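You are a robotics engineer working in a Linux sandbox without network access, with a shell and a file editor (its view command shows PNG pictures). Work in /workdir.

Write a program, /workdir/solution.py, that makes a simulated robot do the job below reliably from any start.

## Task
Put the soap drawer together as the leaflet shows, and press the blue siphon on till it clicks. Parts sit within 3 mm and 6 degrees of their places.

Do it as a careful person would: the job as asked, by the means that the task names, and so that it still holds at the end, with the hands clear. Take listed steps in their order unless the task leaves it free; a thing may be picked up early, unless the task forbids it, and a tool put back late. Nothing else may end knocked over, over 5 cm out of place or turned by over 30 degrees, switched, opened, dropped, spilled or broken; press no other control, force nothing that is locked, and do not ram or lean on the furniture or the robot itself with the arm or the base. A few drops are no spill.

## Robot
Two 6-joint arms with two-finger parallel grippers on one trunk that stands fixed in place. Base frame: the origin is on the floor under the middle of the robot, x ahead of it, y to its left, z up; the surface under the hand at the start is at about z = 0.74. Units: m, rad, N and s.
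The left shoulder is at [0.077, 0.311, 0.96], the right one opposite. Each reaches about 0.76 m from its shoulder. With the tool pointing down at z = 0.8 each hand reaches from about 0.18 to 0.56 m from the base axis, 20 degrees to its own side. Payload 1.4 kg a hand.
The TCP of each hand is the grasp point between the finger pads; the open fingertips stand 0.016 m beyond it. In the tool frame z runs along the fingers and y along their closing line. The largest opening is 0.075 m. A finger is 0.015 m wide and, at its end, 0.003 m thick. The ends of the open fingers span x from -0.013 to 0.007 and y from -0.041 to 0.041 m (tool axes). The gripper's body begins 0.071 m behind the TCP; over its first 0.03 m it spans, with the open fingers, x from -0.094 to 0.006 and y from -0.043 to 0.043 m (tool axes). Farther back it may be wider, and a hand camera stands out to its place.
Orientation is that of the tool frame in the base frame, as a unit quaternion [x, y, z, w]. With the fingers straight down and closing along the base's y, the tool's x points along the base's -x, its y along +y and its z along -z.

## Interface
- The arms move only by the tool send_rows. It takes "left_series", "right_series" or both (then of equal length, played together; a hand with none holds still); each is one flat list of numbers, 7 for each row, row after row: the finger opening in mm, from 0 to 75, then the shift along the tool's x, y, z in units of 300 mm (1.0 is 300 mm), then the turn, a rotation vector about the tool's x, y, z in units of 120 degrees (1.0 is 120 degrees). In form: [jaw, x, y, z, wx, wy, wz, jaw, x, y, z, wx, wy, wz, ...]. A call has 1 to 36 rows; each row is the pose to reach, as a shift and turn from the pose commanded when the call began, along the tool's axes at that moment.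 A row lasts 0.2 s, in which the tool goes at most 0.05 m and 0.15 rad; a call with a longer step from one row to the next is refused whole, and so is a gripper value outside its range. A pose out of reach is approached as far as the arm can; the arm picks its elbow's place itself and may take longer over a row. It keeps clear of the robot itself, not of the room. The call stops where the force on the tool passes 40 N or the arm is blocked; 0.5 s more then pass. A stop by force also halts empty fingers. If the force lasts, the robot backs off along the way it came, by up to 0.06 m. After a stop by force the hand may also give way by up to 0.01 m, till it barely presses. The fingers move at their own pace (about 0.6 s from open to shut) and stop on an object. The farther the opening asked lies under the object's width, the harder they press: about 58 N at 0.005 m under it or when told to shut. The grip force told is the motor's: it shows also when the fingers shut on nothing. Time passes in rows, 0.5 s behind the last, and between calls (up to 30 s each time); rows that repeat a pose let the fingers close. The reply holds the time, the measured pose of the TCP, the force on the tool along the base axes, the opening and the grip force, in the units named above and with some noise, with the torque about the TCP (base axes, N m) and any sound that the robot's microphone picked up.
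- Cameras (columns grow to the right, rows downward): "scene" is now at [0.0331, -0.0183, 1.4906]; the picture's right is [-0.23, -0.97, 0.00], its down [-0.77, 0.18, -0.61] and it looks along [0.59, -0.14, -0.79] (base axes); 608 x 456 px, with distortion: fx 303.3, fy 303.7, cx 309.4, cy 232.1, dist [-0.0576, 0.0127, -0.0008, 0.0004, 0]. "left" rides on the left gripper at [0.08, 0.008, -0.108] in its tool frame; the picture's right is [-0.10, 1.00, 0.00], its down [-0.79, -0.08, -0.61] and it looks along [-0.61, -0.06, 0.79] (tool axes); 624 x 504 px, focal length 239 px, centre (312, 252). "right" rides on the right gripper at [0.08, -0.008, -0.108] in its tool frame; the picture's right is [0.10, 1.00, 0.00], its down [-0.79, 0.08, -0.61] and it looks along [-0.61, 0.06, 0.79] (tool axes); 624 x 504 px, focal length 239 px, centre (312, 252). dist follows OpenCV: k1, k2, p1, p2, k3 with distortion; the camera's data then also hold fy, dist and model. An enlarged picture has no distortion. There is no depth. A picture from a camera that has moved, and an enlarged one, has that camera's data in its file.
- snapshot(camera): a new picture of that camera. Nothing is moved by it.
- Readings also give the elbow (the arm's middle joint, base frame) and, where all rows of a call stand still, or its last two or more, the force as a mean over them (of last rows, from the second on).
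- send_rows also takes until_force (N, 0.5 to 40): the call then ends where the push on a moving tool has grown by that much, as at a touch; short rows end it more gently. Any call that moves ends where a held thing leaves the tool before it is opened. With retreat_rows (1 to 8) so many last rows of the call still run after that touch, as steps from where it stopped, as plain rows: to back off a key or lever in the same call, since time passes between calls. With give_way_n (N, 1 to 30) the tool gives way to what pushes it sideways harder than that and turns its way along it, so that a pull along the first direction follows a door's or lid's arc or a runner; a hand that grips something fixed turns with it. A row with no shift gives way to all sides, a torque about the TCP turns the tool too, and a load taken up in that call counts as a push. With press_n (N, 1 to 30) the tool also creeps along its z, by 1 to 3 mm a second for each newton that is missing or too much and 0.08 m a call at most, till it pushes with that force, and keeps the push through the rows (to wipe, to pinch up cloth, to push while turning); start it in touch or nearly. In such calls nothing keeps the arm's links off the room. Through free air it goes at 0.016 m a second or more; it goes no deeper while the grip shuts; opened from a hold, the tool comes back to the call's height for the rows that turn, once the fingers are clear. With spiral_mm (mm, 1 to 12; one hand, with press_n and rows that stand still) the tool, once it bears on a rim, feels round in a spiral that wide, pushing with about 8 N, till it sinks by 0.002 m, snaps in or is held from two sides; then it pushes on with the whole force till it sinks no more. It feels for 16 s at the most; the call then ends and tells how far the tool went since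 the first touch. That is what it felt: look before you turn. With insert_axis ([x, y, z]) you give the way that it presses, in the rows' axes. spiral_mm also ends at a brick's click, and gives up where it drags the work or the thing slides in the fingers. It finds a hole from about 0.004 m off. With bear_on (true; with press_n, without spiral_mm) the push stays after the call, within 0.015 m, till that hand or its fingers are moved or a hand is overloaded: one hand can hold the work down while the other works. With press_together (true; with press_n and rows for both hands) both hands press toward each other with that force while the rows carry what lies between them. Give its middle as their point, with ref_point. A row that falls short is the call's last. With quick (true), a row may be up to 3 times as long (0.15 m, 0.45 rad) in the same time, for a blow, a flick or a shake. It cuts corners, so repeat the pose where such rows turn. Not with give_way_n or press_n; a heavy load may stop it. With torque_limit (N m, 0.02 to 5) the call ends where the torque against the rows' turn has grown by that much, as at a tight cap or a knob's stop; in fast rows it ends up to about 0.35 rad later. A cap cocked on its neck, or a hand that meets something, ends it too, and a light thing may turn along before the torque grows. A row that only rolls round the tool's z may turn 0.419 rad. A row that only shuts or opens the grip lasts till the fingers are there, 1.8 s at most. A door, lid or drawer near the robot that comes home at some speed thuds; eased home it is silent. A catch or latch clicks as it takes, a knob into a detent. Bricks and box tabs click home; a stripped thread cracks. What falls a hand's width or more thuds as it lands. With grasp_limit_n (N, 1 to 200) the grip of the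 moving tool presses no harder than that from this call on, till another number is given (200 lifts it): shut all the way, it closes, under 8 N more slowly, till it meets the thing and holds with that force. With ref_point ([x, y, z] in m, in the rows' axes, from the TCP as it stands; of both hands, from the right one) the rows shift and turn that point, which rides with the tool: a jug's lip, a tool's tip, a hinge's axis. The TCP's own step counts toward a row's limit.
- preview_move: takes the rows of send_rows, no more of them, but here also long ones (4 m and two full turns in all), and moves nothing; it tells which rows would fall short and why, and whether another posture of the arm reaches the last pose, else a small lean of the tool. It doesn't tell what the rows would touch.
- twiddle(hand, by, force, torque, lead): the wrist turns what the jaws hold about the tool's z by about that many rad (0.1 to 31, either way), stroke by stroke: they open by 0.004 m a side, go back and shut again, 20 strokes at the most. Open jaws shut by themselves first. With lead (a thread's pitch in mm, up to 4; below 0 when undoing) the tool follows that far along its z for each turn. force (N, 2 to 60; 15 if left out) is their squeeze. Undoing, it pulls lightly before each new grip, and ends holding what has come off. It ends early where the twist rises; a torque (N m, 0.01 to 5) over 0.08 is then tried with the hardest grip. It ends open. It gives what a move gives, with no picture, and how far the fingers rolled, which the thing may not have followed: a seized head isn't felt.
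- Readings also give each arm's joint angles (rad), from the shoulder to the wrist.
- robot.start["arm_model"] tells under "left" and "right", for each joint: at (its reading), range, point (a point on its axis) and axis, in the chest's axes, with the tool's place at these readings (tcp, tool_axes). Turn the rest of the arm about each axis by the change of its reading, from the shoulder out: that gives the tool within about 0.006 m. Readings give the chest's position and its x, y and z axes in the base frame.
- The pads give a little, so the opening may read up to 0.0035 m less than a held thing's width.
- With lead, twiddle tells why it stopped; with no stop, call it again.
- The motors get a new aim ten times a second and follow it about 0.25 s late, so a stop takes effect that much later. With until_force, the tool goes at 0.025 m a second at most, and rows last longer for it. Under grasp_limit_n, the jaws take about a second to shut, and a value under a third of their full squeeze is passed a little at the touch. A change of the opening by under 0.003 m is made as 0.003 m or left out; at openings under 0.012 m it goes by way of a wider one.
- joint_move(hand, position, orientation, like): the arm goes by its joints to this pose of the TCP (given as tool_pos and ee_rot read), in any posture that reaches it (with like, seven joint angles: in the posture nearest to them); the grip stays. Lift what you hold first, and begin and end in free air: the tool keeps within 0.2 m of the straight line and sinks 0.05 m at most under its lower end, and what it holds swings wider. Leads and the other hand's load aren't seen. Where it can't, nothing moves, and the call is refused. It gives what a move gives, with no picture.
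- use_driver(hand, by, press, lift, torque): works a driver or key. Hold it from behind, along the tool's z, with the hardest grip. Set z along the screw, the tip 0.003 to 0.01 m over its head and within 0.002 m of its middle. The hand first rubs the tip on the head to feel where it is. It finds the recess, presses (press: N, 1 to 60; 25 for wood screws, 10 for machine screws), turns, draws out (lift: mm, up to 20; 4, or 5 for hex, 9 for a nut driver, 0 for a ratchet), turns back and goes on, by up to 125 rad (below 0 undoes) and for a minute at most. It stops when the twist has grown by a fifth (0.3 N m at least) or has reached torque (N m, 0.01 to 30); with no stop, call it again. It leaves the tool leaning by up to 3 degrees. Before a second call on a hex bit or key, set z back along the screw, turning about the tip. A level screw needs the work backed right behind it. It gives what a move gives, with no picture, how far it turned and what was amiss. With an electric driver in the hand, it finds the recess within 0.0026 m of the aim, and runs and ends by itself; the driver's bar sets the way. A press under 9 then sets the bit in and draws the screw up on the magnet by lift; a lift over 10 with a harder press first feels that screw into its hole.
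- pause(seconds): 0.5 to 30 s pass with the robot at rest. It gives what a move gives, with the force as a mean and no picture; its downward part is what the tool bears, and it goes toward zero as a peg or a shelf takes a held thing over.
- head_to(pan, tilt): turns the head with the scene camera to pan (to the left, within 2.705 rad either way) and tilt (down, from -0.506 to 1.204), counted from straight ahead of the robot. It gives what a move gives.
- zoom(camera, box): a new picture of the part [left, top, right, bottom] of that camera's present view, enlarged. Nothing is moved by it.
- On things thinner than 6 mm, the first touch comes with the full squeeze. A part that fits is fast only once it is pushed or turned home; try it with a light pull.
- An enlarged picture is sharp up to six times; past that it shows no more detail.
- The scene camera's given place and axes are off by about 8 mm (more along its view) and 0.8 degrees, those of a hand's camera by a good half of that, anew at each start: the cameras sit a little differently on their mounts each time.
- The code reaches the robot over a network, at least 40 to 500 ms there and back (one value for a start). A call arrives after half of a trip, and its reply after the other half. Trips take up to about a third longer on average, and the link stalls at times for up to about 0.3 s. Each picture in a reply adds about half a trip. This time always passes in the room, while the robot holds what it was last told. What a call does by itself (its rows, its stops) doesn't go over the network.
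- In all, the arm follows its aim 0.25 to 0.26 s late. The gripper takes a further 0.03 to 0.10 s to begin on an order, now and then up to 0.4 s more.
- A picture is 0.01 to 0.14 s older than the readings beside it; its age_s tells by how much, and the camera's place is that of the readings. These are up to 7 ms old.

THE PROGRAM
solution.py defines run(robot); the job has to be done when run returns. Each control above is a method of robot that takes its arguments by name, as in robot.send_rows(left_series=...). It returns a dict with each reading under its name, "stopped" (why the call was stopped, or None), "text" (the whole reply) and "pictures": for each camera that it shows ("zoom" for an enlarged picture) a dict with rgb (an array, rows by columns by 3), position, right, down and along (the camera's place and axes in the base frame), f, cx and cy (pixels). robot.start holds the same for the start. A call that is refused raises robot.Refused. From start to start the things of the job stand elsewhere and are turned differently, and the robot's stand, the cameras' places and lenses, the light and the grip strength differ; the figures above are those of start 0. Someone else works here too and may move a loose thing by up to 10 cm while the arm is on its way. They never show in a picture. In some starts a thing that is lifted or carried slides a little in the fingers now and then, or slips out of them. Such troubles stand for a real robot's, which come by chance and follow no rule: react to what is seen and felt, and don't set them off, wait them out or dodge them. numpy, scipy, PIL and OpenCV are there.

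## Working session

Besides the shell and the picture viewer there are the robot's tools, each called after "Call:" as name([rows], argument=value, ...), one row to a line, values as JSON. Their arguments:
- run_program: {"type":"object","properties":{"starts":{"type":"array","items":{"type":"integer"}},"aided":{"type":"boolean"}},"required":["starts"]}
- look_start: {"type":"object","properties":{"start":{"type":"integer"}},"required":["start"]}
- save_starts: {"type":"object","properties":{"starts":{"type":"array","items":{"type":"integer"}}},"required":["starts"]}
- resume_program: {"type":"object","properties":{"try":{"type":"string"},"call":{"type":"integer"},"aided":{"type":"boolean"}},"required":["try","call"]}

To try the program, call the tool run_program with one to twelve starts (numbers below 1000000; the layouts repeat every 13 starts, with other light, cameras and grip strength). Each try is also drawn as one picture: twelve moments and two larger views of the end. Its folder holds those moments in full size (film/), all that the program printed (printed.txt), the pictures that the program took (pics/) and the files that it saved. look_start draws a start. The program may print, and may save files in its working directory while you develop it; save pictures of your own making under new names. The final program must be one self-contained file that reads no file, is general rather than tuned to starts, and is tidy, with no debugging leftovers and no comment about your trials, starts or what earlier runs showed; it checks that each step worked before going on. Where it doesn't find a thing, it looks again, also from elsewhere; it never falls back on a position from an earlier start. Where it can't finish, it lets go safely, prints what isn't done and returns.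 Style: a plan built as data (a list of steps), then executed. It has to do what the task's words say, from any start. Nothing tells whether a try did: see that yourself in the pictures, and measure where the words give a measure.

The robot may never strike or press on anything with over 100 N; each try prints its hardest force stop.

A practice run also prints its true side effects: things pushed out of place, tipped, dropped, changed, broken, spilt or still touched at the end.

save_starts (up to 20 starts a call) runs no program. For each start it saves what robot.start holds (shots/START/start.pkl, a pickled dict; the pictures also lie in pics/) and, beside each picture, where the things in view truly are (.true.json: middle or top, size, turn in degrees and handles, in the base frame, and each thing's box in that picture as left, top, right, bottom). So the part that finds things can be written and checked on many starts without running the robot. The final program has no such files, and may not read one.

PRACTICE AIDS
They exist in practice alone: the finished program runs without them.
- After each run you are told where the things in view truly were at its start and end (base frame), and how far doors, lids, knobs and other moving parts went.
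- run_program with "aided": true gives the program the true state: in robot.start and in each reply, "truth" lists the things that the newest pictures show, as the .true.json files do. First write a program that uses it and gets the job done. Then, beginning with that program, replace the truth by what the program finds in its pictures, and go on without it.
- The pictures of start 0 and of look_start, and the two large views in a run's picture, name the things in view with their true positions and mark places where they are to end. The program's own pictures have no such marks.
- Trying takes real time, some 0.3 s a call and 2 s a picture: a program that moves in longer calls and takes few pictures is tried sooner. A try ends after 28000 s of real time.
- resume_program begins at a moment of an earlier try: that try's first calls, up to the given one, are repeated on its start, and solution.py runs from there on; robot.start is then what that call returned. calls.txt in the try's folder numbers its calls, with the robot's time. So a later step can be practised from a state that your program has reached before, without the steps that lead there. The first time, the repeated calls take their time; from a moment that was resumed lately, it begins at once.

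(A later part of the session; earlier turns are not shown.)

```bash
cd /workdir/dev; cat p5*.py
```

```text
# ---------------------------------------------------------------- the arms

SHOULDER = np.array([0.06, -0.3, 0.96])
UPPER_ARM, FOREARM, ELBOW_BEND, WRIST_LINK = 0.264, 0.2522, 0.2402, 0.074
WRIST_TO_TCP = np.array([0.0443, 0, 0.166])
LOWEST = np.array([-2.4, -1.4, 0.3, -1.55, 0.05, -2.04])
HIGHEST = np.array([2.4, 2.0, 3.0, 1.55, 3.09, 2.04])
JOINT_MARGIN = np.array([0.1, 0.1, 0.32, 0.09, 0.1, 0.09])
PARKED = shift(0.26, -0.46, 0.97) @ spin(y=np.pi)


def joints_for(T):
    """The right arm's joint angles for one or many tool poses. Out of reach, the elbow is below its range."""
    x, z = T[..., :3, 0], T[..., :3, 2]
    wrist = T[..., :3, 3] - T[..., :3, :3] @ WRIST_TO_TCP - SHOULDER
    swing = np.arctan2(wrist[..., 1], wrist[..., 0])
    out = np.stack([np.cos(swing), np.sin(swing), 0 * swing], -1)
    pitch = np.arctan2(dot(z, out), z[..., 2]) % (2 * np.pi)
    yaw = np.arccos(np.clip(dot(z, np.cross(UP, out)), -1, 1))
    a = dot(wrist, out) - 0.02 - WRIST_LINK * np.sin(pitch)
    b = wrist[..., 2] - WRIST_LINK * np.cos(pitch)
    bend = np.arccos(np.clip((a * a + b * b - UPPER_ARM ** 2 - FOREARM ** 2) / (2 * UPPER_ARM * FOREARM), -1, 1))
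    lift = np.arctan2(a, b) - np.arctan2(FOREARM * np.sin(bend), UPPER_ARM + FOREARM * np.cos(bend))
    level = out * np.cos(pitch)[..., None] - UP * np.sin(pitch)[..., None]
    roll = np.arctan2(dot(np.cross(level, x), z), dot(level, x))
    return np.stack([swing, lift, bend + ELBOW_BEND, pitch - lift - bend - ELBOW_BEND, yaw, roll], -1)


def chain(q):
    """The right arm's tool pose, and its shoulder, elbow and two wrist points, at some joint angles."""
    swing, pitch = turn(q[0] * UP), q[1:4].sum()
    points = [SHOULDER + swing @ [0.02, 0, 0]]
    for length, angle in ((UPPER_ARM, q[1]), (FOREARM, q[1] + q[2] - ELBOW_BEND), (WRIST_LINK, pitch)):
        points.append(points[-1] + length * swing @ [np.sin(angle), 0, np.cos(angle)])
    axes = swing @ Rotation.from_euler("YXZ", [pitch, q[4] - np.pi / 2, q[5]]).as_matrix()
    return pose(axes, points[-1] + axes @ WRIST_TO_TCP), np.array(points)


def between(start, end, metres=0.025, radians=0.11):
    """Poses on the straight way from start (left out) to end."""
    way = gap(start, end)
    count = int(max(norm(way[:3]) / metres, norm(way[3:]) / radians)) + 1
    return [nudged(start, way * k / count) for k in range(1, count + 1)]


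def camera_pose(picture):
    axes = np.c_[picture["right"], picture["down"], picture["along"]]
    return pose(Rotation.from_matrix(axes).as_matrix(), picture["position"])


class Arm:
    """One arm and its camera. Poses are true ones: what the camera fits have shown corrects the readings."""

    def __init__(self, robot, side):
        self.robot, self.side, self.reply = robot, side, robot.start
        self.mirror = np.diag([1, -1 if side == "left" else 1, 1, 1.0])
        self.command, self.home, self.jaw = self.reading, self.mirror @ PARKED @ self.mirror, 75.0
        self.errors, self.residual, self.sightings = np.zeros(9), np.zeros(6), []
        self.tool = Frame(side + " hand", hand_shape(75), self.reading)
        mount = inv(self.reading) @ camera_pose(robot.start["pictures"][side])
        self.camera = Frame(side + " camera", None, mount, self.tool)
        self.lens = {key: robot.start["pictures"][side][key] for key in ("f", "cx", "cy", "rgb")}
        self.located, self.heard_click = False, False

    @property
    def reading(self):
        axes = Rotation.from_quat(self.reply[self.side + "_ee_rot"]).as_matrix()
        return pose(axes, self.reply[self.side + "_tool_pos"])

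    @property
    def opening(self):
        return self.reply[self.side + "_opening"] / MM

    @property
    def angles(self):
        return joints_for(self.mirror @ self.reading @ self.mirror)

    def solve(self, T):
        """The joint readings at which the tool truly has these poses."""
        return joints_for(shift(*-self.errors[6:]) @ self.mirror @ T @ self.mirror) - self.errors[:6]

    def pose_at(self, q, errors=None):
        errors = self.errors if errors is None else errors
        return self.mirror @ shift(*errors[6:]) @ chain(q + errors[:6])[0] @ self.mirror

    def bones(self, q):
        """Points along the links, the hand and the camera."""
        T, joints = chain(q)
        links = [np.linspace(a, b, 4) for a, b in zip(joints, joints[1:])]
        return place(self.mirror, np.vstack(links + [place(T, [(0, 0, 0), (-0.04, 0, -0.08), (0.07, 0, -0.11)])]))

    def strain(self, T):
        """How near the joints come to their limits at these poses; infinite out of safe reach."""
        q = self.solve(T)
        room = np.minimum(q - LOWEST, HIGHEST - q) - JOINT_MARGIN
        return np.where(room.min(-1) > 0, (np.maximum(0, 1 - room / 0.35) ** 2).sum(-1), np.inf)

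    def learn(self):
        """Notes that the tool's present pose is borne out by its camera."""
        self.sightings = [s for s in self.sightings if norm(s[0] - self.angles) > 0.25] + [(self.angles, self.tool.local)]
        self.calibrate()
        self.located = True

    def best_errors(self, change=np.eye(4)):
        """The joint offsets and shoulder shift that best explain all sightings (moved by change), and the misfits."""
        sigma, noise = np.r_[np.full(6, 2 * DEG), 0.006, 0.006, 0.006], spread(0.002, 0.4)
        rows, misses = [np.eye(9)], [-self.errors / sigma]
        for q, seen in self.sightings:
            now = self.pose_at(q)
            slopes = [gap(now, self.pose_at(q, self.errors + 0.01 * step)) / 0.01 for step in np.diag(sigma)]
            rows.append(np.transpose(slopes) / noise[:, None])
            misses.append(gap(now, change @ seen) / noise)
        rows, misses = np.vstack(rows), np.concatenate(misses)
        step = np.linalg.lstsq(rows, misses, rcond=None)[0]
        return self.errors + sigma * step, misses - rows @ step

    def calibrate(self):
        self.errors = self.best_errors()[0]
        self.residual = gap(self.pose_at(self.angles), self.tool.local)

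    def send(self, commands, jaws, touching=False, **options):
        """Runs through commanded poses. Returns why the arm stopped, or None."""
        for first in range(0, len(commands), 24):
            rows = []
            for T, jaw in zip(commands[first:first + 24], jaws[first:]):
                step = inv(self.command) @ T
                rows += [jaw, *step[:3, 3] / 0.3, *turn_of(step[:3, :3]) / (120 * DEG)]
            try:
                self.reply = self.robot.send_rows(**{self.side + "_series": [float(v) for v in rows]}, **options)
            except self.robot.Refused as refusal:
                raise Trouble(f"the {self.side} arm refused a move: {refusal}") from refusal
            self.command, self.jaw = T, jaw
            self.heard_click |= bool(re.search(r"heard:.*(snap|click)", self.reply["text"]))
            if self.reply["stopped"]:
                self.command = self.reading
                break
        if not touching:
            self.command = nudged(self.command, 0.5 * gap(self.command, self.reading))
        self.tool.local = nudged(self.pose_at(self.angles), self.residual)
        self.tool.shape = hand_shape(round(self.opening))
        if "left the tool" in (self.reply["stopped"] or ""):
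            raise Trouble(f"it slipped out of the {self.side} hand")
        return self.reply["stopped"]

    def move(self, *goals, jaw=None, pace=0.025, **options):
        """Takes the tool along straight lines through the goals, while the opening changes evenly to jaw."""
        commands = [self.command]
        for goal in goals:
            q = self.solve(nudged(goal, -self.residual))
            if ((q < LOWEST) | (q > HIGHEST)).any():
                raise Trouble(f"the {self.side} arm cannot reach")
            commands += between(commands[-1], self.mirror @ chain(q)[0] @ self.mirror, pace)
        jaws = np.linspace(self.jaw, self.jaw if jaw is None else jaw, len(commands))
        return self.send(commands[1:] + commands[-1:], [*jaws[1:], jaws[-1]], **options)

    def settle(self, goal):
        """Comes down on a pose with every joint turning the same way as last time, so that friction repeats itself."""
        def aside(height, share):
            return self.pose_at(self.solve(lifted(goal, height)) + share * np.array([0.01, 0, 0, 0, 0.02, 0.02]))

        return self.move(aside(0.01, 1), aside(0.01, 1), aside(0.005, 0.3), lifted(goal, 0.002), goal)

    def rise(self, height, back=0.0):
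        """Draws the hand back along its fingers and lifts it straight up, as far as the joints allow."""
        start = self.tool.T @ shift(z=-back)
        ways = np.array([start] + [lifted(start, height * share) for share in (0.25, 0.5, 0.75, 1)])
        q = self.solve(np.array([nudged(T, -self.residual) for T in ways]))
        ways = ways[((q > LOWEST + 0.03) & (q < HIGHEST - 0.03)).all(1)]
        if len(ways) and self.move(*ways[[0, -1] if back else [-1]], pace=0.015):
            raise Trouble(f"the {self.side} hand is caught")

    def swing(self, path, jaw=None):
        """Takes the arm through a row of joint angles."""
        commands = [self.command]
        for q in path:
            commands += between(commands[-1], self.mirror @ chain(q)[0] @ self.mirror, 0.04, 0.13)
        self.residual, self.located = np.zeros(6), False
        if self.send(commands[1:] + commands[-1:], [self.jaw if jaw is None else jaw] * len(commands)):
            raise Trouble(f"the {self.side} arm met something on its way")

    def grip(self, jaw):
        self.send([self.command] * 2, [min(75, jaw)] * 2, touching=True)

    def zoom(self, left, top, right, bottom):
        box = [float(v) for v in (left, top, right, bottom)]
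        return self.robot.zoom(camera=self.side, box=box)["pictures"]["zoom"]

    def snapshot(self):
        return View(self.robot.snapshot(camera=self.side)["pictures"][self.side], self.camera)

    def panorama(self):
        """The half of the picture that the fingers leave free, at twice the size."""
        height, width = self.lens["rgb"].shape[:2]
        tiles = [self.zoom(left, 0, left + width / 2, height / 2) for left in (0, width / 2)]
        first, second = (tile["rgb"].astype(float) for tile in tiles)
        second *= np.median((first[:, -3:] + 1) / (second[:, :3] + 1), axis=(0, 1))
        return View(dict(tiles[0], rgb=np.hstack([first, second]).clip(0, 255).astype(np.uint8)), self.camera)

    def close_up(self, points):
        """An enlarged view of the points, or None if most of them are out of sight."""
        whole = View(self.lens, self.camera)
        pixels = whole.pixels(points)
        if whole.inside(pixels).mean() < 0.6:
            return None
        low, high = pixels.min(0).clip(0), np.minimum(pixels.max(0), whole.size)
        half = whole.size / 2 * np.clip(((high - low + 16) / whole.size).max(), 1 / 6, 1)
        middle = np.clip((low + high) / 2, half, whole.size - half)
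        return View(self.zoom(*(middle - half), *(middle + half)), self.camera)

    def find_own_fingers(self):
        """Corrects the camera's place on the hand from the outlines of the fingertips."""
        sights = []
        for jaw in (40, 75):
            self.grip(jaw)
            fingers = Frame("fingers", hand_shape(self.opening, True), np.eye(4), self.tool)
            sights.append((View(self.zoom(222, 180, 402, 325), self.camera), fingers))
        told = self.camera.local
        for reaches in ((40, 12, 6), (6, 4)):
            for view, fingers in sights:
                looseness = spread(0.003, 0.05) if len(reaches) > 2 else spread(0.001, 0.1)
                agreement = fit([(view, fingers)], [fingers], {self.camera: looseness}, reaches)[fingers][0]
        if agreement < 0.4:
            self.camera.local = told
        return agreement >= 0.4
```

```bash
cd /workdir/dev; cat p6*.py
```

```text
# ---------------------------------------------------------------- keeping track of the bench

ON_TABLE = spread([0.002, 0.002, 1e-6], [1e-4, 1e-4, 1])
IN_SLOT = spread([0.001, 0.002, 0.0005], [0.5, 1.5, 1])
AT_A_SLANT = spread(0.0015, 2)
IN_SEAT = spread(0.0001, 0.1)
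IN_HAND = spread([0.001, 0.0004, 0.001], [0.5, 1, 0.5])
BY_ITS_EDGES = spread([0.001, 0.0004, 0.001], [0.5, 0.03, 0.5])
LOOKOUTS = ((0.53, 0.12), (0.43, 0.0), (0.6, 0.22), (0.45, 0.3), (0.3, 0.35), (0.68, 0.0), (0.3, 0.0))
SEEN, ENOUGH_POINTS = 0.42, 20
FAIRLY_SURE, SURE = 0.3, 1.5

# One result of a search. poses: those of the other frames that were free to move.
Find = namedtuple("Find", "score parent local slanted poses")


def footprint_room(points, trays):
    """For each tray pose, how far points stay from the tray's outline with its front on."""
    local = place(inv(trays), points)
    body = np.maximum(abs(local[..., 0]) - 0.12, abs(local[..., 1]) - 0.06)
    front = np.maximum(abs(local[..., 0] + 0.131) - 0.012, abs(local[..., 1]) - 0.072)
    return body.min(-1), np.minimum(body, front).min(-1)


class Bench:
    """What is known of the things on the table, and the looking and moving about that keeps it true."""

    def __init__(self, robot):
        self.arms = [Arm(robot, "left"), Arm(robot, "right")]
        self.things = make_things()
        self.tray = self.things["tray"]
        self.mount = Frame("robot's mount", Shape([(box((0, 155), (-430, 430), (780, 900)), BLACK)]), np.eye(4))
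        self.mishaps = 0
        self.leaflet, self.leaflet_foot = None, np.zeros((0, 3))

    @property
    def known(self):
        return [thing for thing in self.things.values() if thing.known]

    @property
    def resting(self):
        return [thing for thing in self.known if not self.holder(thing)]

    @property
    def doubtful(self):
        """The things of which it is not yet sure which way round they are."""
        return [thing for thing in self.known if thing.parent is None and thing.flips and thing.evidence < FAIRLY_SURE]

    @property
    def bodies(self):
        return self.known + [arm.tool for arm in self.arms]

    def other(self, arm):
        return self.arms[1 - self.arms.index(arm)]

    def holder(self, thing):
        return next((arm for arm in self.arms if thing.parent is arm.tool), None)

    def riders(self, frame):
        return [thing for thing in self.things.values() if thing.parent is frame]

    def in_tray(self, point):
        return self.tray.known and footprint_room(point[None], self.tray.T)[0] < 0

    def on_floor(self, thing, T):
        """A pose at rest on the table, raised on to the tray's floor if it is there."""
        return lifted(T, 0.003 * (thing is not self.tray and self.in_tray(place(T, thing.shape.middle))))

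    def whims(self, shape):
        """Small extra costs by place, arm and grip that change after each mishap, so that a failed way isn't repeated."""
        rng, size = np.random.default_rng(self.mishaps), min(2, max(0, self.mishaps - 1))
        return size * (rng.random((shape[0], 1, 1, 1)) / 2 + rng.random((1, shape[1], 1, shape[3])))

    def obstacles(self, without=None):
        things = [thing for thing in self.known if not thing.rides_on(without)]
        return things + [self.mount] + ([self.leaflet] if self.leaflet else [])

    # ------------------------------------------------------------ looking

    def looseness(self, thing):
        if thing.parent is None:
            return AT_A_SLANT if thing.slanted else ON_TABLE
        if thing.seated:
            return IN_SEAT
        if isinstance(thing.parent, Thing):
            return IN_SLOT
        return BY_ITS_EDGES if thing.hue in ("green", "grey") and abs(thing.local[1, 0]) < 0.5 else IN_HAND

    def refit(self, views, free, reaches=(10, 4), things=None):
        """Fits things (all, if none are named) and the free frames to the views."""
        sights = [(view, thing) for view in views for thing in things or self.known
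                  if view.inside(view.pixels(place(thing.T, thing.shape.dots))).any()]
        return fit(sights, self.bodies, free, reaches, 96) if sights else {}

    def refit_wider(self, views, free, marks):
        """Searches farther afield than a fit that gave these marks, and keeps what it finds if that is clearly better."""
        def score(marks):
            return sum(agreement * count for agreement, count in marks.values())

        before = [frame.local for frame in free]
        wider = self.refit(views, {frame: 2 * looseness for frame, looseness in free.items()}, (36, 12, 4))
        if score(wider) > score(marks) + ENOUGH_POINTS:
            return wider
        for frame, local in zip(free, before):
            frame.local = local
        return marks

    def lock_on(self, arm):
        """Finds the hand's true pose, after a long move, from the resting things that its camera shows."""
        view, guess = arm.snapshot(), arm.tool.local
        doubt = spread(0.006, 1.2) if len(arm.sightings) > 2 else spread(0.012, 2.5)
        marks = self.refit([view], {arm.tool: doubt}, (30, 12, 5), self.resting)
        if not any(agreement > SEEN and count > ENOUGH_POINTS for agreement, count in marks.values()):
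            arm.tool.local = guess
        return view

    def look(self, arm, points, watcher=None, threaded=False):
        """Fits everything around some points from close up. Returns the things that are not where they should be."""
        views, free = [], {arm.tool: spread(0.0008, 0.25)}
        if not arm.located:
            views, free = [self.lock_on(arm)], {arm.tool: spread(0.003, 0.7)}
        views.append(arm.close_up(points) or arm.snapshot())
        if watcher and watcher.located:
            views += filter(None, [watcher.close_up(points)])
            free[watcher.tool] = spread(0.001, 0.15)
        held = [thing for thing in self.riders(arm.tool) if not threaded]
        if held:
            self.refit(views, free, things=self.resting)
            self.follow_slide(held[0], views)
        free |= {thing: self.looseness(thing) for thing in self.known}
        self.views, self.marks = views, self.refit(views, free)
        if self.contradicted(self.marks):
            self.marks = self.refit_wider(views, free, self.marks)
        lost = self.contradicted(self.marks)
        if len(lost) < sum(count > ENOUGH_POINTS for _, count in self.marks.values()):
            arm.learn()
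        return lost

    def follow_slide(self, thing, views):
        """Finds a held thing again if it has slid in the fingers."""
        def trial(start, looseness, reaches):
            thing.local = start
            agreement, count = self.refit(views, {thing: looseness}, reaches, [thing]).get(thing, (0, 0))
            return (agreement - 0.25) * count, agreement, thing.local

        before = thing.local
        tries = [trial(before, self.looseness(thing), (10, 4))]
        if tries[0][1] < 0.7:
            for slide, twist in itertools.product((0, 0.006), (-0.2, 0, 0.2)):
                start = shift(z=slide) @ spin(y=twist) @ before
                tries.append(trial(start, IN_HAND * [4, 1, 4, 1, 5, 1], (30, 10, 4)))
        best = max(tries, key=lambda t: t[0])
        thing.local = best[2] if best[0] > 1.2 * tries[0][0] + 10 and best[1] > SEEN else before

    def find_height(self, thing, seat, height):
        """Finds how far a part that was let go above its seat has slid down, from the last views."""
        tries = []
        for start in np.linspace(0, height, int(height / 0.008 + 1.9)):
            thing.local = lifted(seat, start)
            marks = self.refit(self.views, {thing: spread([0.0005, 0.0005, 0.002], 1.5)}, things=[thing])
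            tries.append((marks.get(thing, (0, 0))[0], thing.local))
        agreement, thing.local = max(tries, key=lambda t: t[0])
        if agreement < self.least_agreement(thing):
            self.lose(thing)

    def least_agreement(self, thing):
        """The agreement below which a thing counts as gone. Grey and wood show badly, and so does all in the tray."""
        faint = thing.hue in (None, "grey") or (thing is not self.tray and thing.known and self.in_tray(thing.middle))
        return 0.65 * SEEN if faint else SEEN

    def contradicted(self, marks):
        return [thing for thing, (agreement, count) in marks.items()
                if count > ENOUGH_POINTS and agreement < self.least_agreement(thing)]

    def forget(self, things):
        for thing in things:
            if not thing.seated and thing.parent not in things and (thing.hue or self.riders(thing)):
                thing.parent, thing.local, thing.evidence, thing.doubts = None, None, 0.0, 0

    def lose(self, thing):
        """Notes that a thing has to be looked for, lying any way up, near where it last was."""
        thing.dropped_at = thing.middle
        self.forget([thing])

    def doubt(self, thing):
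        """Gives up the pose of a resting thing that a close look has contradicted, unless a wide one can settle it."""
        if self.holder(thing):
            return
        if thing.slanted or (thing is not self.tray and self.in_tray(thing.middle)):
            self.lose(thing)
        elif thing.doubts > 1:
            self.forget([thing])

    def search(self, thing, views, free=None, slanted=False):
        """Looks for a thing, with what rides on it, all over the views. Returns whether it was found."""
        def trial(parent, local, at_a_slant):
            thing.parent, thing.local, thing.slanted = parent, local, at_a_slant
            looseness = IN_SLOT if parent else 2.5 * self.looseness(thing)
            marks = self.refit(views, free | {thing: looseness}, (14, 5), [thing] + riders).values()
            score = sum(a * n for a, n in marks) / (sum(n for _, n in marks) + ENOUGH_POINTS) - 0.06 * at_a_slant
            if slanted and not parent and not self.could_lie_so(thing):
                score *= 0.6
            result = Find(score, parent, thing.local, at_a_slant, [frame.local for frame in free])
            for frame, local in zip(free, before):
                frame.local = local
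            return result

        def near(find):
            if not find.slanted:
                return [shift(x, y) @ find.local for x, y in itertools.product((-0.012, 0, 0.012), repeat=2) if x or y]
            middle = find.local @ shift(*thing.shape.middle)
            return [nudged(middle, step) @ shift(*-thing.shape.middle) for step in rng.normal(0, spread(0.003, 9), (8, 6))]

        riders, free, rng = self.riders(thing), free or {}, np.random.default_rng(self.mishaps)
        before = [frame.local for frame in free]
        guesses = [(None, self.on_floor(thing, T), False)
                   for view in views for _, T in guess_poses(view, thing, riders, self.known)]
        if slanted:
            guesses += [(None, T, True) for T in guess_slanted(views, thing, self.bodies, rng)]
        if thing.flips:
            guesses += [(None, T @ thing.flip(T), slant) for _, T, slant in guesses]
        if thing.berth and thing.berth[0].known:
            guesses.append((*thing.berth, False))
        finds = [Find(0, None, None, False, before)] + [trial(*guess) for guess in guesses]
        for breadth in (5, 4, 3, 2, 1) if slanted else (1, 1):
            finds.sort(key=lambda find: -find.score)
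            for k, find in enumerate(finds[:breadth]):
                if finds[0].score < 0.65 and find.score > 0.1 and find.parent is None:
                    finds[k] = max([find] + [trial(None, T, find.slanted) for T in near(find)], key=lambda f: f.score)
        score, thing.parent, thing.local, thing.slanted, poses = max(finds, key=lambda find: find.score)
        least = {"tray": 0.55, "block": SEEN}.get(thing.name) or self.least_agreement(thing)
        if score < least or not self.in_sight(thing, views):
            thing.parent, thing.local = None, None
            return False
        for frame, local in zip(free, poses):
            frame.local = local
        at_rest = self.on_floor(thing, thing.settled())
        if thing.slanted and norm(gap(thing.T, at_rest) / spread(0.003, 3)) < 1.5:
            thing.local, thing.slanted = at_rest, False
        return True

    def could_lie_so(self, thing):
        """Whether a thing's pose has it borne under its middle, and neither sunk into the table nor into anything else."""
        points = place(thing.T, thing.shape.dots)
        gaps = [(points, points[:, 2] - TABLE)]
        for other in self.known:
            if other is not thing:
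                theirs = place(other.T, other.shape.dots)
                gaps += [(points, other.shape.distance(place(inv(other.T), points))),
                         (theirs, thing.shape.distance(place(inv(thing.T), theirs)))]
        _, y, z = place(inv(self.tray.T), points).T
        if self.in_tray(thing.middle) and (y[z < 0.05] < -0.002).any() and (y[z < 0.05] > 0.002).any():
            return False
        points, gaps = (np.concatenate(column) for column in zip(*gaps))
        if not -0.003 < gaps.min() < 0.004:
            return False
        support = cv2.convexHull(points[gaps < 0.004, :2].astype(np.float32))
        return cv2.pointPolygonTest(support, tuple(thing.middle[:2]), True) > -0.008

    @staticmethod
    def in_sight(thing, views):
        return any(view.inside(view.pixels(place(thing.T, thing.shape.dots))).mean() > 0.85 for view in views)

    def tell_ends(self, thing, views, surest=np.inf):
        """Decides between a thing's pose and the flipped one with the same outline. Returns whether it flipped it."""
        results = []
        for T in (thing.local, thing.local @ thing.flip(thing.T)):
            thing.local = T
            marks = self.refit(views, {thing: self.looseness(thing)}, (10, 4), [thing])
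            results.append((thing.local, marks.get(thing, (0, 0))[0]))
        thing.local = results[0][0]
        if thing.mark:
            thing.evidence += sum(mark_evidence(view, thing, self.bodies) for view in views)
        if thing.name != "siphon":
            thing.evidence += np.clip((5 if thing.mark else 10) * (results[0][1] - results[1][1]), -1.5, 1.5)
        flipped = thing.evidence < 0
        thing.local, thing.evidence = results[int(flipped)][0], min(surest, abs(thing.evidence))
        return flipped

    def note_leaflet(self, view):
        """Takes what is pale and far back on the table for the leaflet, which leans away from the robot."""
        spots = box(np.arange(0.6, 0.86, 0.005), np.arange(-0.42, 0.42, 0.005), [TABLE])
        pale = cv2.morphologyEx(hue_masks(view)["white"].astype(np.uint8), cv2.MORPH_OPEN, np.ones((9, 9)))
        for thing in self.known:
            outline = cv2.convexHull(view.pixels(thing.corners).astype(np.int32))
            cv2.polylines(cv2.fillConvexPoly(pale, outline, 0), [outline], True, 0, 14)
        seen = cv2.remap(pale, view.pixels(spots)[None].astype(np.float32), None, cv2.INTER_NEAREST)[0]
        self.leaflet_foot = np.vstack([self.leaflet_foot, spots[seen > 0]])
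        if len(self.leaflet_foot) > 100:
            solid = np.vstack([self.leaflet_foot, self.leaflet_foot + [0.07, 0, 0.27]]) / MM
            self.leaflet = Frame("leaflet", Shape([(solid, WHITE)]), np.eye(4))

    def survey(self, needed):
        """Looks over the table with the empty hands, from one place after another, till all things are found."""
        arms = [arm for arm in self.arms if not self.riders(arm.tool)]
        for thing in self.things.values():
            if thing.dropped_at is not None:
                self.find_dropped(thing, thing.dropped_at)
        for count, (x, y) in enumerate(LOOKOUTS):
            for arm in arms:
                busy = [] if len(arms) == 2 else [self.other(arm).angles]
                self.gaze(arm, (x, -y * arm.mirror[1, 1], TABLE), busy)
            views = self.take_in_table(arms)
            for thing in self.things.values():
                if views and not thing.known and thing.parent is None:
                    self.search(thing, views)
            self.reconsider_block()
            for thing in self.doubtful:
                self.tell_ends(thing, self.close_ups(arms, thing.corners), FAIRLY_SURE)
            free = {arm.tool: spread(0.002, 0.4) for arm in arms}
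            self.refit(views, free | {thing: self.looseness(thing) for thing in self.resting}, things=self.resting)
            if len(self.known) == len(self.things) and (count or not set(needed) & set(self.doubtful)):
                if self.leaflet is None:
                    for view in views:
                        self.note_leaflet(view)
                return
            if count % 2 and len(views) == 2 and self.tray.known:
                self.find_strays(views)
        for thing in needed:
            if not thing.known:
                raise Trouble(f"the {thing.name} is nowhere to be seen")

    def reconsider_block(self):
        """Doubts the block's pose while a plate that was never taken from it cannot be found."""
        block = self.things["block"]
        for thing in self.things.values():
            if not thing.known and thing.berth and thing.berth[0] is block:
                block.local, (thing.parent, thing.local) = None, thing.berth

    def close_ups(self, arms, points):
        return [view for view in (arm.close_up(points) for arm in arms if arm.located) if view]

    def find_strays(self, views):
        """Takes a closer look wherever the views show the colour of a missing thing."""
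        bodies = self.obstacles(None) + [arm.tool for arm in self.arms]
        missing = [thing for thing in self.things.values() if thing.hue and thing.parent is None and not thing.known]
        for thing, spot in [(thing, spot) for thing in missing for spot in stray_spots(views, thing.hue, bodies)]:
            if not thing.known:
                self.find_dropped(thing, spot)

    def find_dropped(self, thing, spot):
        """Looks from above and from the side at where a thing may have fallen."""
        thing.dropped_at = spot = np.r_[spot[:2], TABLE + 0.02]
        for near in sorted(self.arms, key=lambda arm: arm.mirror[1, 1] * spot[1]):
            for arm in sorted(self.arms, key=lambda arm: arm.tool.T[2, 3]):
                self.gaze(arm, spot)
            self.gaze(near, spot, [self.other(near).angles], overhead=True)
            views = self.take_in_table(self.arms)
            if not self.tray.known:
                self.search(self.tray, views)
            views = self.close_ups(self.arms, spot + box((-0.09, 0.09), (-0.09, 0.09), [0]))
            if views and self.tray.known and self.search(thing, views, slanted=True):
                if thing.flips:
                    self.tell_ends(thing, views, FAIRLY_SURE)
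                break
        thing.dropped_at = None

    def take_in_table(self, arms):
        """Wide views from those hands whose true pose could be found. Forgets things that have gone."""
        views = []
        for arm in arms:
            view, first = arm.panorama(), not arm.sightings
            if first and not self.first_sight(arm, view):
                continue
            if not first and not arm.located:
                self.lock_on(arm)
            self.refit([view], {arm.tool: spread(0.003, 0.7)}, things=self.resting)
            arm.learn()
            views.append(view)
        if all(arm.sightings for arm in self.arms) and self.leaflet is None:
            self.anchor()
        marks = self.refit(views, {thing: self.looseness(thing) for thing in self.resting}, things=self.resting)
        self.forget(self.contradicted(marks))
        return views

    def first_sight(self, arm, view):
        """Finds a hand's pose from the tray, which the first hand to see it puts on the map."""
        known, self.tray.local = self.tray.local, None
        found = self.search(self.tray, [view], {arm.tool: spread(0.01, 2.5)})
        if known is not None:
            if found:
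                seen = max((self.tray.local, self.tray.local @ HALF_TURN), key=lambda T: T[:3, 0] @ known[:3, 0])
                arm.tool.local = known @ inv(seen) @ arm.tool.local
            self.tray.local = known
        return found

    def anchor(self):
        """Shifts and turns the whole map so that it agrees best with both arms' readings."""
        def misfits(x, y, angle):
            return np.concatenate([arm.best_errors(shift(x, y) @ spin(z=angle))[1] for arm in self.arms])

        now = misfits(0, 0, 0)
        slopes = np.transpose([misfits(*step) - now for step in 0.001 * np.eye(3)]) / 0.001
        x, y, angle = np.linalg.lstsq(slopes, -now, rcond=None)[0]
        change = shift(x, y) @ spin(z=angle)
        for frame in self.bodies:
            if frame.parent is None:
                frame.local = change @ frame.local
        for arm in self.arms:
            arm.sightings = [(q, change @ T) for q, T in arm.sightings]
            arm.calibrate()

    # ------------------------------------------------------------ moving about

    def is_clear(self, shape, T, obstacles, margin=0.0):
        if place(T, shape.corners)[:, 2].min() < TABLE + margin:
            return False
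        return not any(shape.touches(inv(thing.T) @ T, thing.shape, margin) for thing in obstacles)

    def arm_room(self, arm, q, other_q):
        return norm(arm.bones(q)[:, None] - self.other(arm).bones(other_q), axis=2).min()

    def find_way(self, arm, goal, jaw):
        """Joint angles along the lowest way to a pose that is clear for the hand and what it holds; or None."""
        def raised(q, height):
            above = arm.solve(lifted(arm.pose_at(q), height))
            return above if ((above > LOWEST + 0.02) & (above < HIGHEST - 0.02)).all() else q - np.eye(6)[1] * 2.2 * height

        start, end = arm.angles, arm.solve(goal)
        obstacles, there = self.obstacles(arm.tool), self.other(arm).angles
        apart = min(0.11, self.arm_room(arm, start, there) - 0.005)
        if self.arm_room(arm, end, there) < apart:
            return None
        loads = [(hand_shape(round(max(arm.opening, jaw or 0))), np.eye(4))]
        loads += [(thing.shape, thing.local) for thing in self.riders(arm.tool)]
        heights = sorted(itertools.product((0, 0.015, 0.03, 0.045, 0.07, 0.11, 0.16), repeat=2),
                         key=lambda h: max(arm.tool.T[2, 3] + h[0], goal[2, 3] + h[1]) + 0.2 * sum(h))
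        for margin, (first, second) in itertools.product((0.016 if len(arm.sightings) > 2 else 0.03, 0.005), heights):
            corners = [start, raised(start, first), raised(end, second), end]
            path = np.vstack([np.linspace(a, b, int(abs(b - a).max() / 0.05) + 2)[1:]
                              for a, b in zip(corners, corners[1:]) if abs(b - a).max() > 1e-3] + [end])
            for q in path:
                T = arm.pose_at(q)
                room = min(margin, 0.4 * min(norm(T[:3, 3] - P[:3, 3]) for P in (arm.tool.T, goal)) - 0.004)
                if not (all(self.is_clear(shape, T @ local, obstacles, room) for shape, local in loads)
                        and self.arm_room(arm, q, there) > apart):
                    break
            else:
                return path[::-2][::-1]
        return None

    def try_travel(self, arm, goal, jaw=None):
        """Swings an arm to a pose. Returns False if there is no clear way."""
        if abs(arm.solve(goal) - arm.angles).max() < 0.05 and jaw is None:
            return True
        path = self.find_way(arm, goal, jaw)
        if path is not None:
            arm.swing(path, jaw)
        return path is not None

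    def travel(self, arm, goal, jaw=None):
        """Swings an arm to a pose, if need be after parking the other one."""
        other = self.other(arm)
        if not (self.try_travel(arm, goal, jaw) or (self.try_travel(other, other.home) and self.try_travel(arm, goal, jaw))):
            raise Trouble(f"no clear way for the {arm.side} arm")

    def gaze(self, arm, target, avoid=(), overhead=False):
        """Aims a hand's camera at a point from high on its own side, clear of some postures of the other arm."""
        side = np.array([1, -arm.mirror[1, 1]])
        stands = [target[:2] + side * back for back in ((-0.05, 0.02), (-0.1, 0.06), (-0.1, 0.14)) if overhead]
        stands += [side * xy for xy in ((0.22, 0.33), (0.2, 0.42), (0.3, 0.5), (0.16, 0.5), (0.3, 0.6), (0.2, 0.62))]
        poses = []
        for stand, z in itertools.product(stands, np.arange(1.2, 0.97, -0.02)):
            eye = np.r_[stand, z]
            ahead = unit(target - eye)
            across = unit(np.cross(UP, ahead))
            poses.append(pose(np.c_[np.cross(across, ahead), across, ahead], eye) @ spin(y=0.2) @ shift(-0.08, 0, 0.108))
        fitting = (T for room, T in itertools.product((0.2, 0.15), poses)
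                   if T[2, 3] > TABLE + 0.15 and arm.strain(T) < np.inf
                   and all(self.arm_room(arm, arm.solve(T), q) > room for q in avoid))
        for T in [*itertools.islice(fitting, 0, 40, 4), arm.home]:
            if self.try_travel(arm, T, None if arm.jaw == 75 else 75):
                return
```

```bash
cd /workdir/dev; cat p7*.py
```

```text
# ---------------------------------------------------------------- finding ways

RISE, BACK_OFF = 0.06, 0.022
HOP_COST, DRAG_COST, STUCK_COST = 2.5, 3.0, 7.0

# seat: the part's pose in the tray. gates: heights above it at which the part has to thread in.
# snug: how far it is nudged along the tray's x on the way through, toward a wall that guides it.
Step = namedtuple("Step", "part seat gates most_lean click snug", defaults=(False, 0.0))

# One pick and place. goal: the thing's pose at its end. step: the seat that this is, if it isn't on the table.
Hop = namedtuple("Hop", "arm thing grip goal step")


def hand_costs(arm, tools, most_lean=65):
    """How awkward tool poses are to come down to and to leave; infinite where that cannot be done."""
    lean = np.arccos(np.clip(-tools[..., 2, 2], -1, 1)) / (most_lean * DEG)
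    cost = np.where(lean < 1.001, 1.5 * lean ** 2, np.inf)
    able = np.isfinite(cost)
    cost[able] += (arm.strain(tools[able]) + arm.strain(lifted(tools[able], RISE))) / 2
    return cost


def slid_in(tool, grip):
    return shift(*grip.slide * unit(tool[:2, 2])) @ tool


class Router:
    """The cheapest chain of picks and places, by either arm, that takes one thing somewhere.

    cost[place, arm, turn, grip] is that of the hand at a place: 0 is where the thing is, the others
    are free spots on the table, and the last may be its seat.
    """

    def __init__(self, bench, thing, step=None, spots=True):
        self.bench, self.thing, self.grips = bench, thing, list(thing.grips)
        holder = bench.holder(thing)
        if holder:
            self.grips.append(Grip(inv(thing.local), inv(thing.local), holder.opening + 1, holder.opening + 15, 0))
        self.holds = thing.alike[:, None] @ np.array([grip.hold for grip in self.grips])
        free, extra = self.free_spots() if spots else ([], [])
        self.places = np.array([thing.T] + free + ([bench.tray.T @ step.seat] if step else []))
        self.step, self.spots = step, slice(1, 1 + len(free))
        self.cost = self.costs(self.places)
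        self.cost[self.spots] += np.reshape(extra, (-1, 1, 1, 1))
        if step:
            self.cost[-1] = 2 * self.costs(self.places[-1:], step.most_lean)[0]
        self.checked = np.zeros(self.cost.shape, bool)
        takes = thing.T @ thing.alike[:, None] @ np.array([grip.take for grip in self.grips])
        self.cost[0] = [hand_costs(arm, takes) + [grip.cost for grip in self.grips] for arm in bench.arms]
        if holder:
            self.cost[0], self.checked[0] = np.inf, True
            self.cost[0, bench.arms.index(holder), 0, -1] = 0
        self.cost += bench.whims(self.cost.shape)

    def free_spots(self):
        """Poses at which the thing could be set down on the table, and what each costs."""
        points = np.vstack([place(body.T, body.shape.dots) for body in self.bench.obstacles(self.thing)])
        points = points[points[:, 2] < TABLE + 0.1, :2]
        spots, costs = [], []
        for x, y in itertools.product(np.arange(0.28, 0.56, 0.045), np.arange(-0.36, 0.4, 0.045)):
            room = norm(points - [x, y], axis=1).min() - self.thing.shape.radius
            if room > 0.02 and footprint_room(np.array([[x, y, 0]]), self.bench.tray.T)[0] > 0:
                far = norm(self.thing.middle[:2] - [x, y]) + norm(self.bench.tray.middle[:2] - [x, y])
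                for k, rest in enumerate(self.thing.rests + self.thing.tilts):
                    round_ = len(self.thing.alike) > 2 and rest[2, 2] > 0.9
                    centred = shift(*-place(rest, self.thing.shape.middle)[:2]) @ rest
                    for yaw in np.arange(0, 1 if round_ else 360, 30) * DEG:
                        spots.append(shift(x, y) @ spin(z=yaw) @ centred)
                        costs.append(1.5 * far + 8 * max(0, 0.07 - room) + 3 * (k >= len(self.thing.rests)))
        return spots, costs

    def costs(self, places, most_lean=65):
        if len(places) > 100:
            return np.vstack([self.costs(places[k:k + 100], most_lean) for k in range(0, len(places), 100)])
        tools = places[:, None, None] @ self.holds
        hull = hand_shape(34).corners
        hull = hull[ConvexHull(hull).vertices].astype(np.float32)
        least = (tools[..., ::2, :3].astype(np.float32).reshape(-1, 3) @ hull.T).min(1).reshape(tools.shape[:3] + (2,))
        above = (least + tools[..., ::2, 3] > [self.bench.mount.shape.high[0] + 0.02, TABLE - 0.001]).all(-1)
        cost = np.full((2,) + above.shape, np.inf)
        for k, arm in enumerate(self.bench.arms):
            cost[k][above] = hand_costs(arm, tools[above], most_lean)
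        return cost.swapaxes(0, 1)

    def grip(self, turn_index, grip_index):
        return turned_grip(self.grips[grip_index], self.thing.alike[turn_index])

    def fits(self, at, grip, obstacles, taking=False):
        """Whether the open hand can come down to a grip, or back away from it, without touching anything."""
        tool, hand = at @ (grip.take if taking else grip.hold), hand_shape(round(grip.opening))
        itself, swung = Frame("", self.thing.shape, at), tool @ inv(grip.hold)
        if taking and grip.slide:
            on_table = place(tool, hand.corners)[:, 2].min() < TABLE + 0.002
            if not (on_table and self.bench.is_clear(hand, slid_in(tool, grip), obstacles)):
                return False
        elif not np.allclose(swung, at) and not self.bench.is_clear(self.thing.shape, lifted(swung, 0.01), obstacles, 0.008):
            return False
        away = tool if taking else tool @ shift(z=-BACK_OFF)
        way = [tool, lifted(away, 0.01), lifted(away, 0.025), lifted(away, RISE)]
        return (all(self.bench.is_clear(hand, T, obstacles + [itself]) for T in way)
                and self.bench.is_clear(hand_shape(round(grip.width)), tool, obstacles))

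    def confirm(self, spot, arm_index, grip_index):
        """Checks the cheapest turn of a grip at a place for collisions. Returns whether it stands."""
        index = spot, arm_index, self.cost[spot, arm_index, :, grip_index].argmin(), grip_index
        if not self.checked[index]:
            self.checked[index] = True
            grip, obstacles = self.grip(*index[2:]), self.bench.obstacles(self.thing)
            if not self.fits(self.places[spot], grip, obstacles, spot == 0):
                self.cost[spot, :, index[2], grip_index] = np.inf
                return False
        return True

    def can_take(self):
        """Whether either hand can come down on the thing where it is."""
        while np.isfinite(self.cost[0].min()):
            a, _, g = np.unravel_index(self.cost[0].argmin(), self.cost[0].shape)
            if self.confirm(0, a, g):
                return True
        return False

    def holding(self):
        """The cost of coming to hold the thing, for each arm and grip, and the regrips that it takes."""
        least = self.cost.min(2).reshape(len(self.cost), -1)
        held, trail = least[0], []
        at_spots = least[self.spots]
        penalty = np.tile([grip.cost for grip in self.grips], 2)
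        for _ in range(2 if len(at_spots) else 0):
            before = (held + at_spots).argmin(1)
            again = (held + at_spots).min(1)[:, None] + HOP_COST + at_spots + penalty
            via = again.argmin(0)
            trail.append((again.min(0) < held, via + 1, before[via]))
            held = np.minimum(held, again.min(0))
        return held, trail, least

    def route(self, goals):
        """The cost and the hops to the best of some places; infinite and none if there is no way."""
        goals = np.arange(len(self.places))[goals]
        while len(goals):
            held, trail, least = self.holding()
            total = held + least[goals]
            row, key = np.unravel_index(total.argmin(), total.shape)
            if np.isinf(total.min()):
                break
            legs, end = [], goals[row]
            for regripped, via, before in reversed(trail):
                if regripped[key]:
                    legs.insert(0, (via[key], end, key))
                    end, key = via[key], before[key]
            legs.insert(0, (0, end, key))
            legs = [(start, end, *divmod(key, len(self.grips))) for start, end, key in legs]
            if all([self.confirm(spot, a, g) for start, end, a, g in legs for spot in (start, end)]):
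                return total.min(), [self.hop(*leg) for leg in legs]
        return np.inf, []

    def hop(self, start, end, a, g):
        first, last = (self.cost[spot, a, :, g].argmin() for spot in (start, end))
        goal = self.places[end] @ self.thing.alike[last] @ inv(self.thing.alike[first])
        return Hop(self.bench.arms[a], self.thing, self.grip(first, g), goal, self.step if end == self.spots.stop else None)

    def seat_costs(self, step, trays, seated):
        """For each tray pose, about what it would cost to seat the thing; seated: (thing, seat) by then."""
        while not all([self.confirm(0, a, g) for a, g in np.argwhere(np.isfinite(self.cost[0].min(1)))]):
            pass
        cost = 2 * self.costs(trays @ step.seat, step.most_lean)
        tray = self.bench.tray
        around = [tray] + [Frame("", thing.shape, tray.T @ seat) for thing, seat in seated]
        for turn_index, g in np.argwhere(np.isfinite(cost.min((0, 1)))):
            if not self.fits(tray.T @ step.seat, self.grip(turn_index, g), around):
                cost[:, :, turn_index, g] = np.inf
        return (self.holding()[0] + cost.min(2).reshape(len(trays), -1)).min(1)


def plan_tray(bench, steps, done, must_move):
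    """Where the tray had best stand for these steps: None if here, else (hop, way, things that lie in the way)."""
    tray = bench.tray
    trays = np.array([tray.T] + [shift(x, y, TABLE) @ spin(z=yaw * DEG) for x in np.arange(0.3, 0.56, 0.035)
                                 for y in np.arange(-0.12, 0.22, 0.04) for yaw in range(0, 360, 15)])
    trays = trays[np.r_[True, place(trays[1:], box((-0.145, 0.12), (-0.07, 0.07), [0]))[..., 0].min(1) > 0.24]]
    cost, seated = np.zeros(len(trays)), [(bench.things[step.part], step.seat) for step in done]
    for step in steps:
        thing = bench.things[step.part]
        if thing.known:
            seating = Router(bench, thing).seat_costs(step, trays, seated)
            cost += seating if step is steps[0] else np.minimum(seating, min(seating.min(), 20) + STUCK_COST)
        seated.append((thing, step.seat))
    mover = Router(bench, tray, spots=False)
    holding = mover.cost[0, :, 0] + mover.costs(trays)[:, :, 0]
    ways = np.array([gap(tray.T, T) for T in trays])
    cost[1:] += (DRAG_COST + holding.min((1, 2)) / 2 + 8 * norm(ways[:, :3], axis=1) + abs(ways[:, 5]))[1:]

    around = [(body, place(body.T, body.shape.dots)) for body in bench.obstacles(tray)]
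    around = [(body, points[points[:, 2] < TABLE + 0.09][::3]) for body, points in around]
    least, best = np.inf if must_move else cost[0], None
    for k in 1 + np.argsort(cost[1:]):
        if cost[k] >= least:
            break
        for corner in (trays[k], nudged(tray.T, ways[k] * [1, 1, 1, 0, 0, 0])):
            way = np.array([tray.T] + between(tray.T, corner, 0.015, 0.08) + between(corner, trays[k], 0.015, 0.08))
            in_way = []
            for body, points in around:
                passing, staying = footprint_room(points, way)
                if passing.min() < min(0.015, passing[0] - 0.001) or staying[-1] < 0.025:
                    in_way.append(body)
            if any(body.name not in ("cover", "siphon", "front") for body in in_way):
                continue
            total = cost[k] + sum(1.0 if body.name == "siphon" else HOP_COST + 1 for body in in_way)
            obstacles = [body for body in bench.obstacles(tray) if body not in in_way]
            for a, g in zip(*np.unravel_index(np.argsort(holding[k], None), holding[k].shape)):
                if total >= least or np.isinf(holding[k, a, g]):
                    break
                arm, grip = bench.arms[a], tray.grips[g]
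                if (np.isfinite(arm.strain(way @ grip.hold)).all() and mover.fits(tray.T, grip, bench.riders(tray))
                        and all(bench.is_clear(hand_shape(round(grip.opening)), T @ grip.hold, obstacles) for T in way)):
                    least, best = total, (Hop(arm, tray, grip, trays[k], None), way, in_way)
    return best


def plan_clearing(bench, thing, way, step):
    """Hops that take a thing off the tray's way, if possible to where it is handy for its own step."""
    router = Router(bench, thing)
    outline = thing.shape.corners[ConvexHull(thing.shape.corners).vertices][::2]
    aside = [k for k in range(1, len(router.places)) if footprint_room(place(router.places[k], outline), way)[1].min() > 0.04]
    seat = router.costs((way[-1] @ step.seat)[None], step.most_lean).min(2)
    onward = (router.cost.min(2) + seat).min((1, 2))
    router.cost[1:] += np.minimum(onward, 2 * HOP_COST)[1:, None, None, None]
    return router.route(aside)[1]


def free_strokes(bench, thing, yaws):
    """Poses to which a thing could slide, first those at which it can be gripped, then those nearer the robot."""
    def overlaps(T):
        return sum((body.shape.distance(place(inv(body.T) @ T, core)) < 0).sum() for body in obstacles)

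    start, shape, obstacles = thing.T, thing.shape, bench.obstacles(thing)
    core = np.clip(shape.dots, np.minimum(shape.low + 0.002, shape.middle), np.maximum(shape.high - 0.002, shape.middle))
    rng, at_first, strokes = np.random.default_rng(bench.mishaps), overlaps(start), []
    for yaw in yaws:
        fitting, ahead = 0, turn(yaw * UP) @ FORWARD
        for length in np.arange(0.005, 0.1, 0.005):
            thing.local = shift(*length * ahead) @ start
            if fitting == 3 or max(overlaps(shift(*-back * ahead) @ thing.T) for back in (0, 0.0025)) > at_first:
                break
            fitting = fitting + 1 if Router(bench, thing, spots=False).can_take() else 0
            blindly = 3 + 10 * norm(thing.middle[:2] - [0.4, 0]) - 20 * min(length, 0.04) + rng.random()
            if fitting or length > 0.017:
                strokes.append((10 * length - 0.4 * fitting if fitting else blindly, thing.local))
    thing.local = start
    return [goal for _, goal in sorted(strokes, key=lambda stroke: stroke[0]) if goal[0, 3] > min(0.26, start[0, 3])]


def plan_rake(bench, thing):
    """A stroke of the shut fingertips on top of a thing that cannot be gripped, to slide it to where it can; or None."""
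    start, obstacles, hand = thing.T, bench.obstacles(thing), hand_shape(0)
    yaws = turn_of(bench.tray.T[:3, :3])[2] + np.arange(0, 360, 30) * DEG
    tilts = [spin(z=yaw) @ spin(y=np.pi - lean * DEG) @ spin(z=roll * DEG) @ shift(z=-0.0164)
             for yaw, lean, roll in itertools.product(yaws, range(0, 90, 15), range(0, 360, 90)) if lean or not roll]
    tools = []
    for offset in [0 * UP] + [0.015 * turn(yaw * UP) @ FORWARD for yaw in yaws[::3]]:
        above = thing.middle + offset + 0.1 * UP
        depth = thing.shape.cast(place(inv(start), above), -start[2:3, :3])[0][0]
        tools += [shift(*above - (depth - 0.004) * UP) @ tilt for tilt in tilts if np.isfinite(depth)]
    tools = np.reshape(tools, (-1, 4, 4))
    off_middle = norm(place(tools, (0, 0, 0.0164))[:, :2] - thing.middle[:2], axis=1)
    first = np.array([hand_costs(arm, tools, 76) for arm in bench.arms]) + 60 * off_middle
    for k in np.flatnonzero(np.isfinite(first).any(0)):
        if not all(bench.is_clear(hand, lifted(tools[k], height), obstacles + [thing]) for height in (0, 0.03)):
            first[:, k] = np.inf
    for goal in free_strokes(bench, thing, yaws)[:30]:
        ends = goal @ inv(start) @ tools
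        costs = first + [hand_costs(arm, ends, 76) for arm in bench.arms]
        for a, k in zip(*np.unravel_index(np.argsort(costs, None)[:np.isfinite(costs).sum()], costs.shape)):
            if all(bench.is_clear(hand, T, obstacles) for T in between(tools[k], ends[k], 0.01) + [lifted(ends[k], 0.03)]):
                touch = inv(start) @ tools[k]
                return Hop(bench.arms[a], thing, Grip(touch, touch, 0, 0, 0), goal, None)
    return None
```

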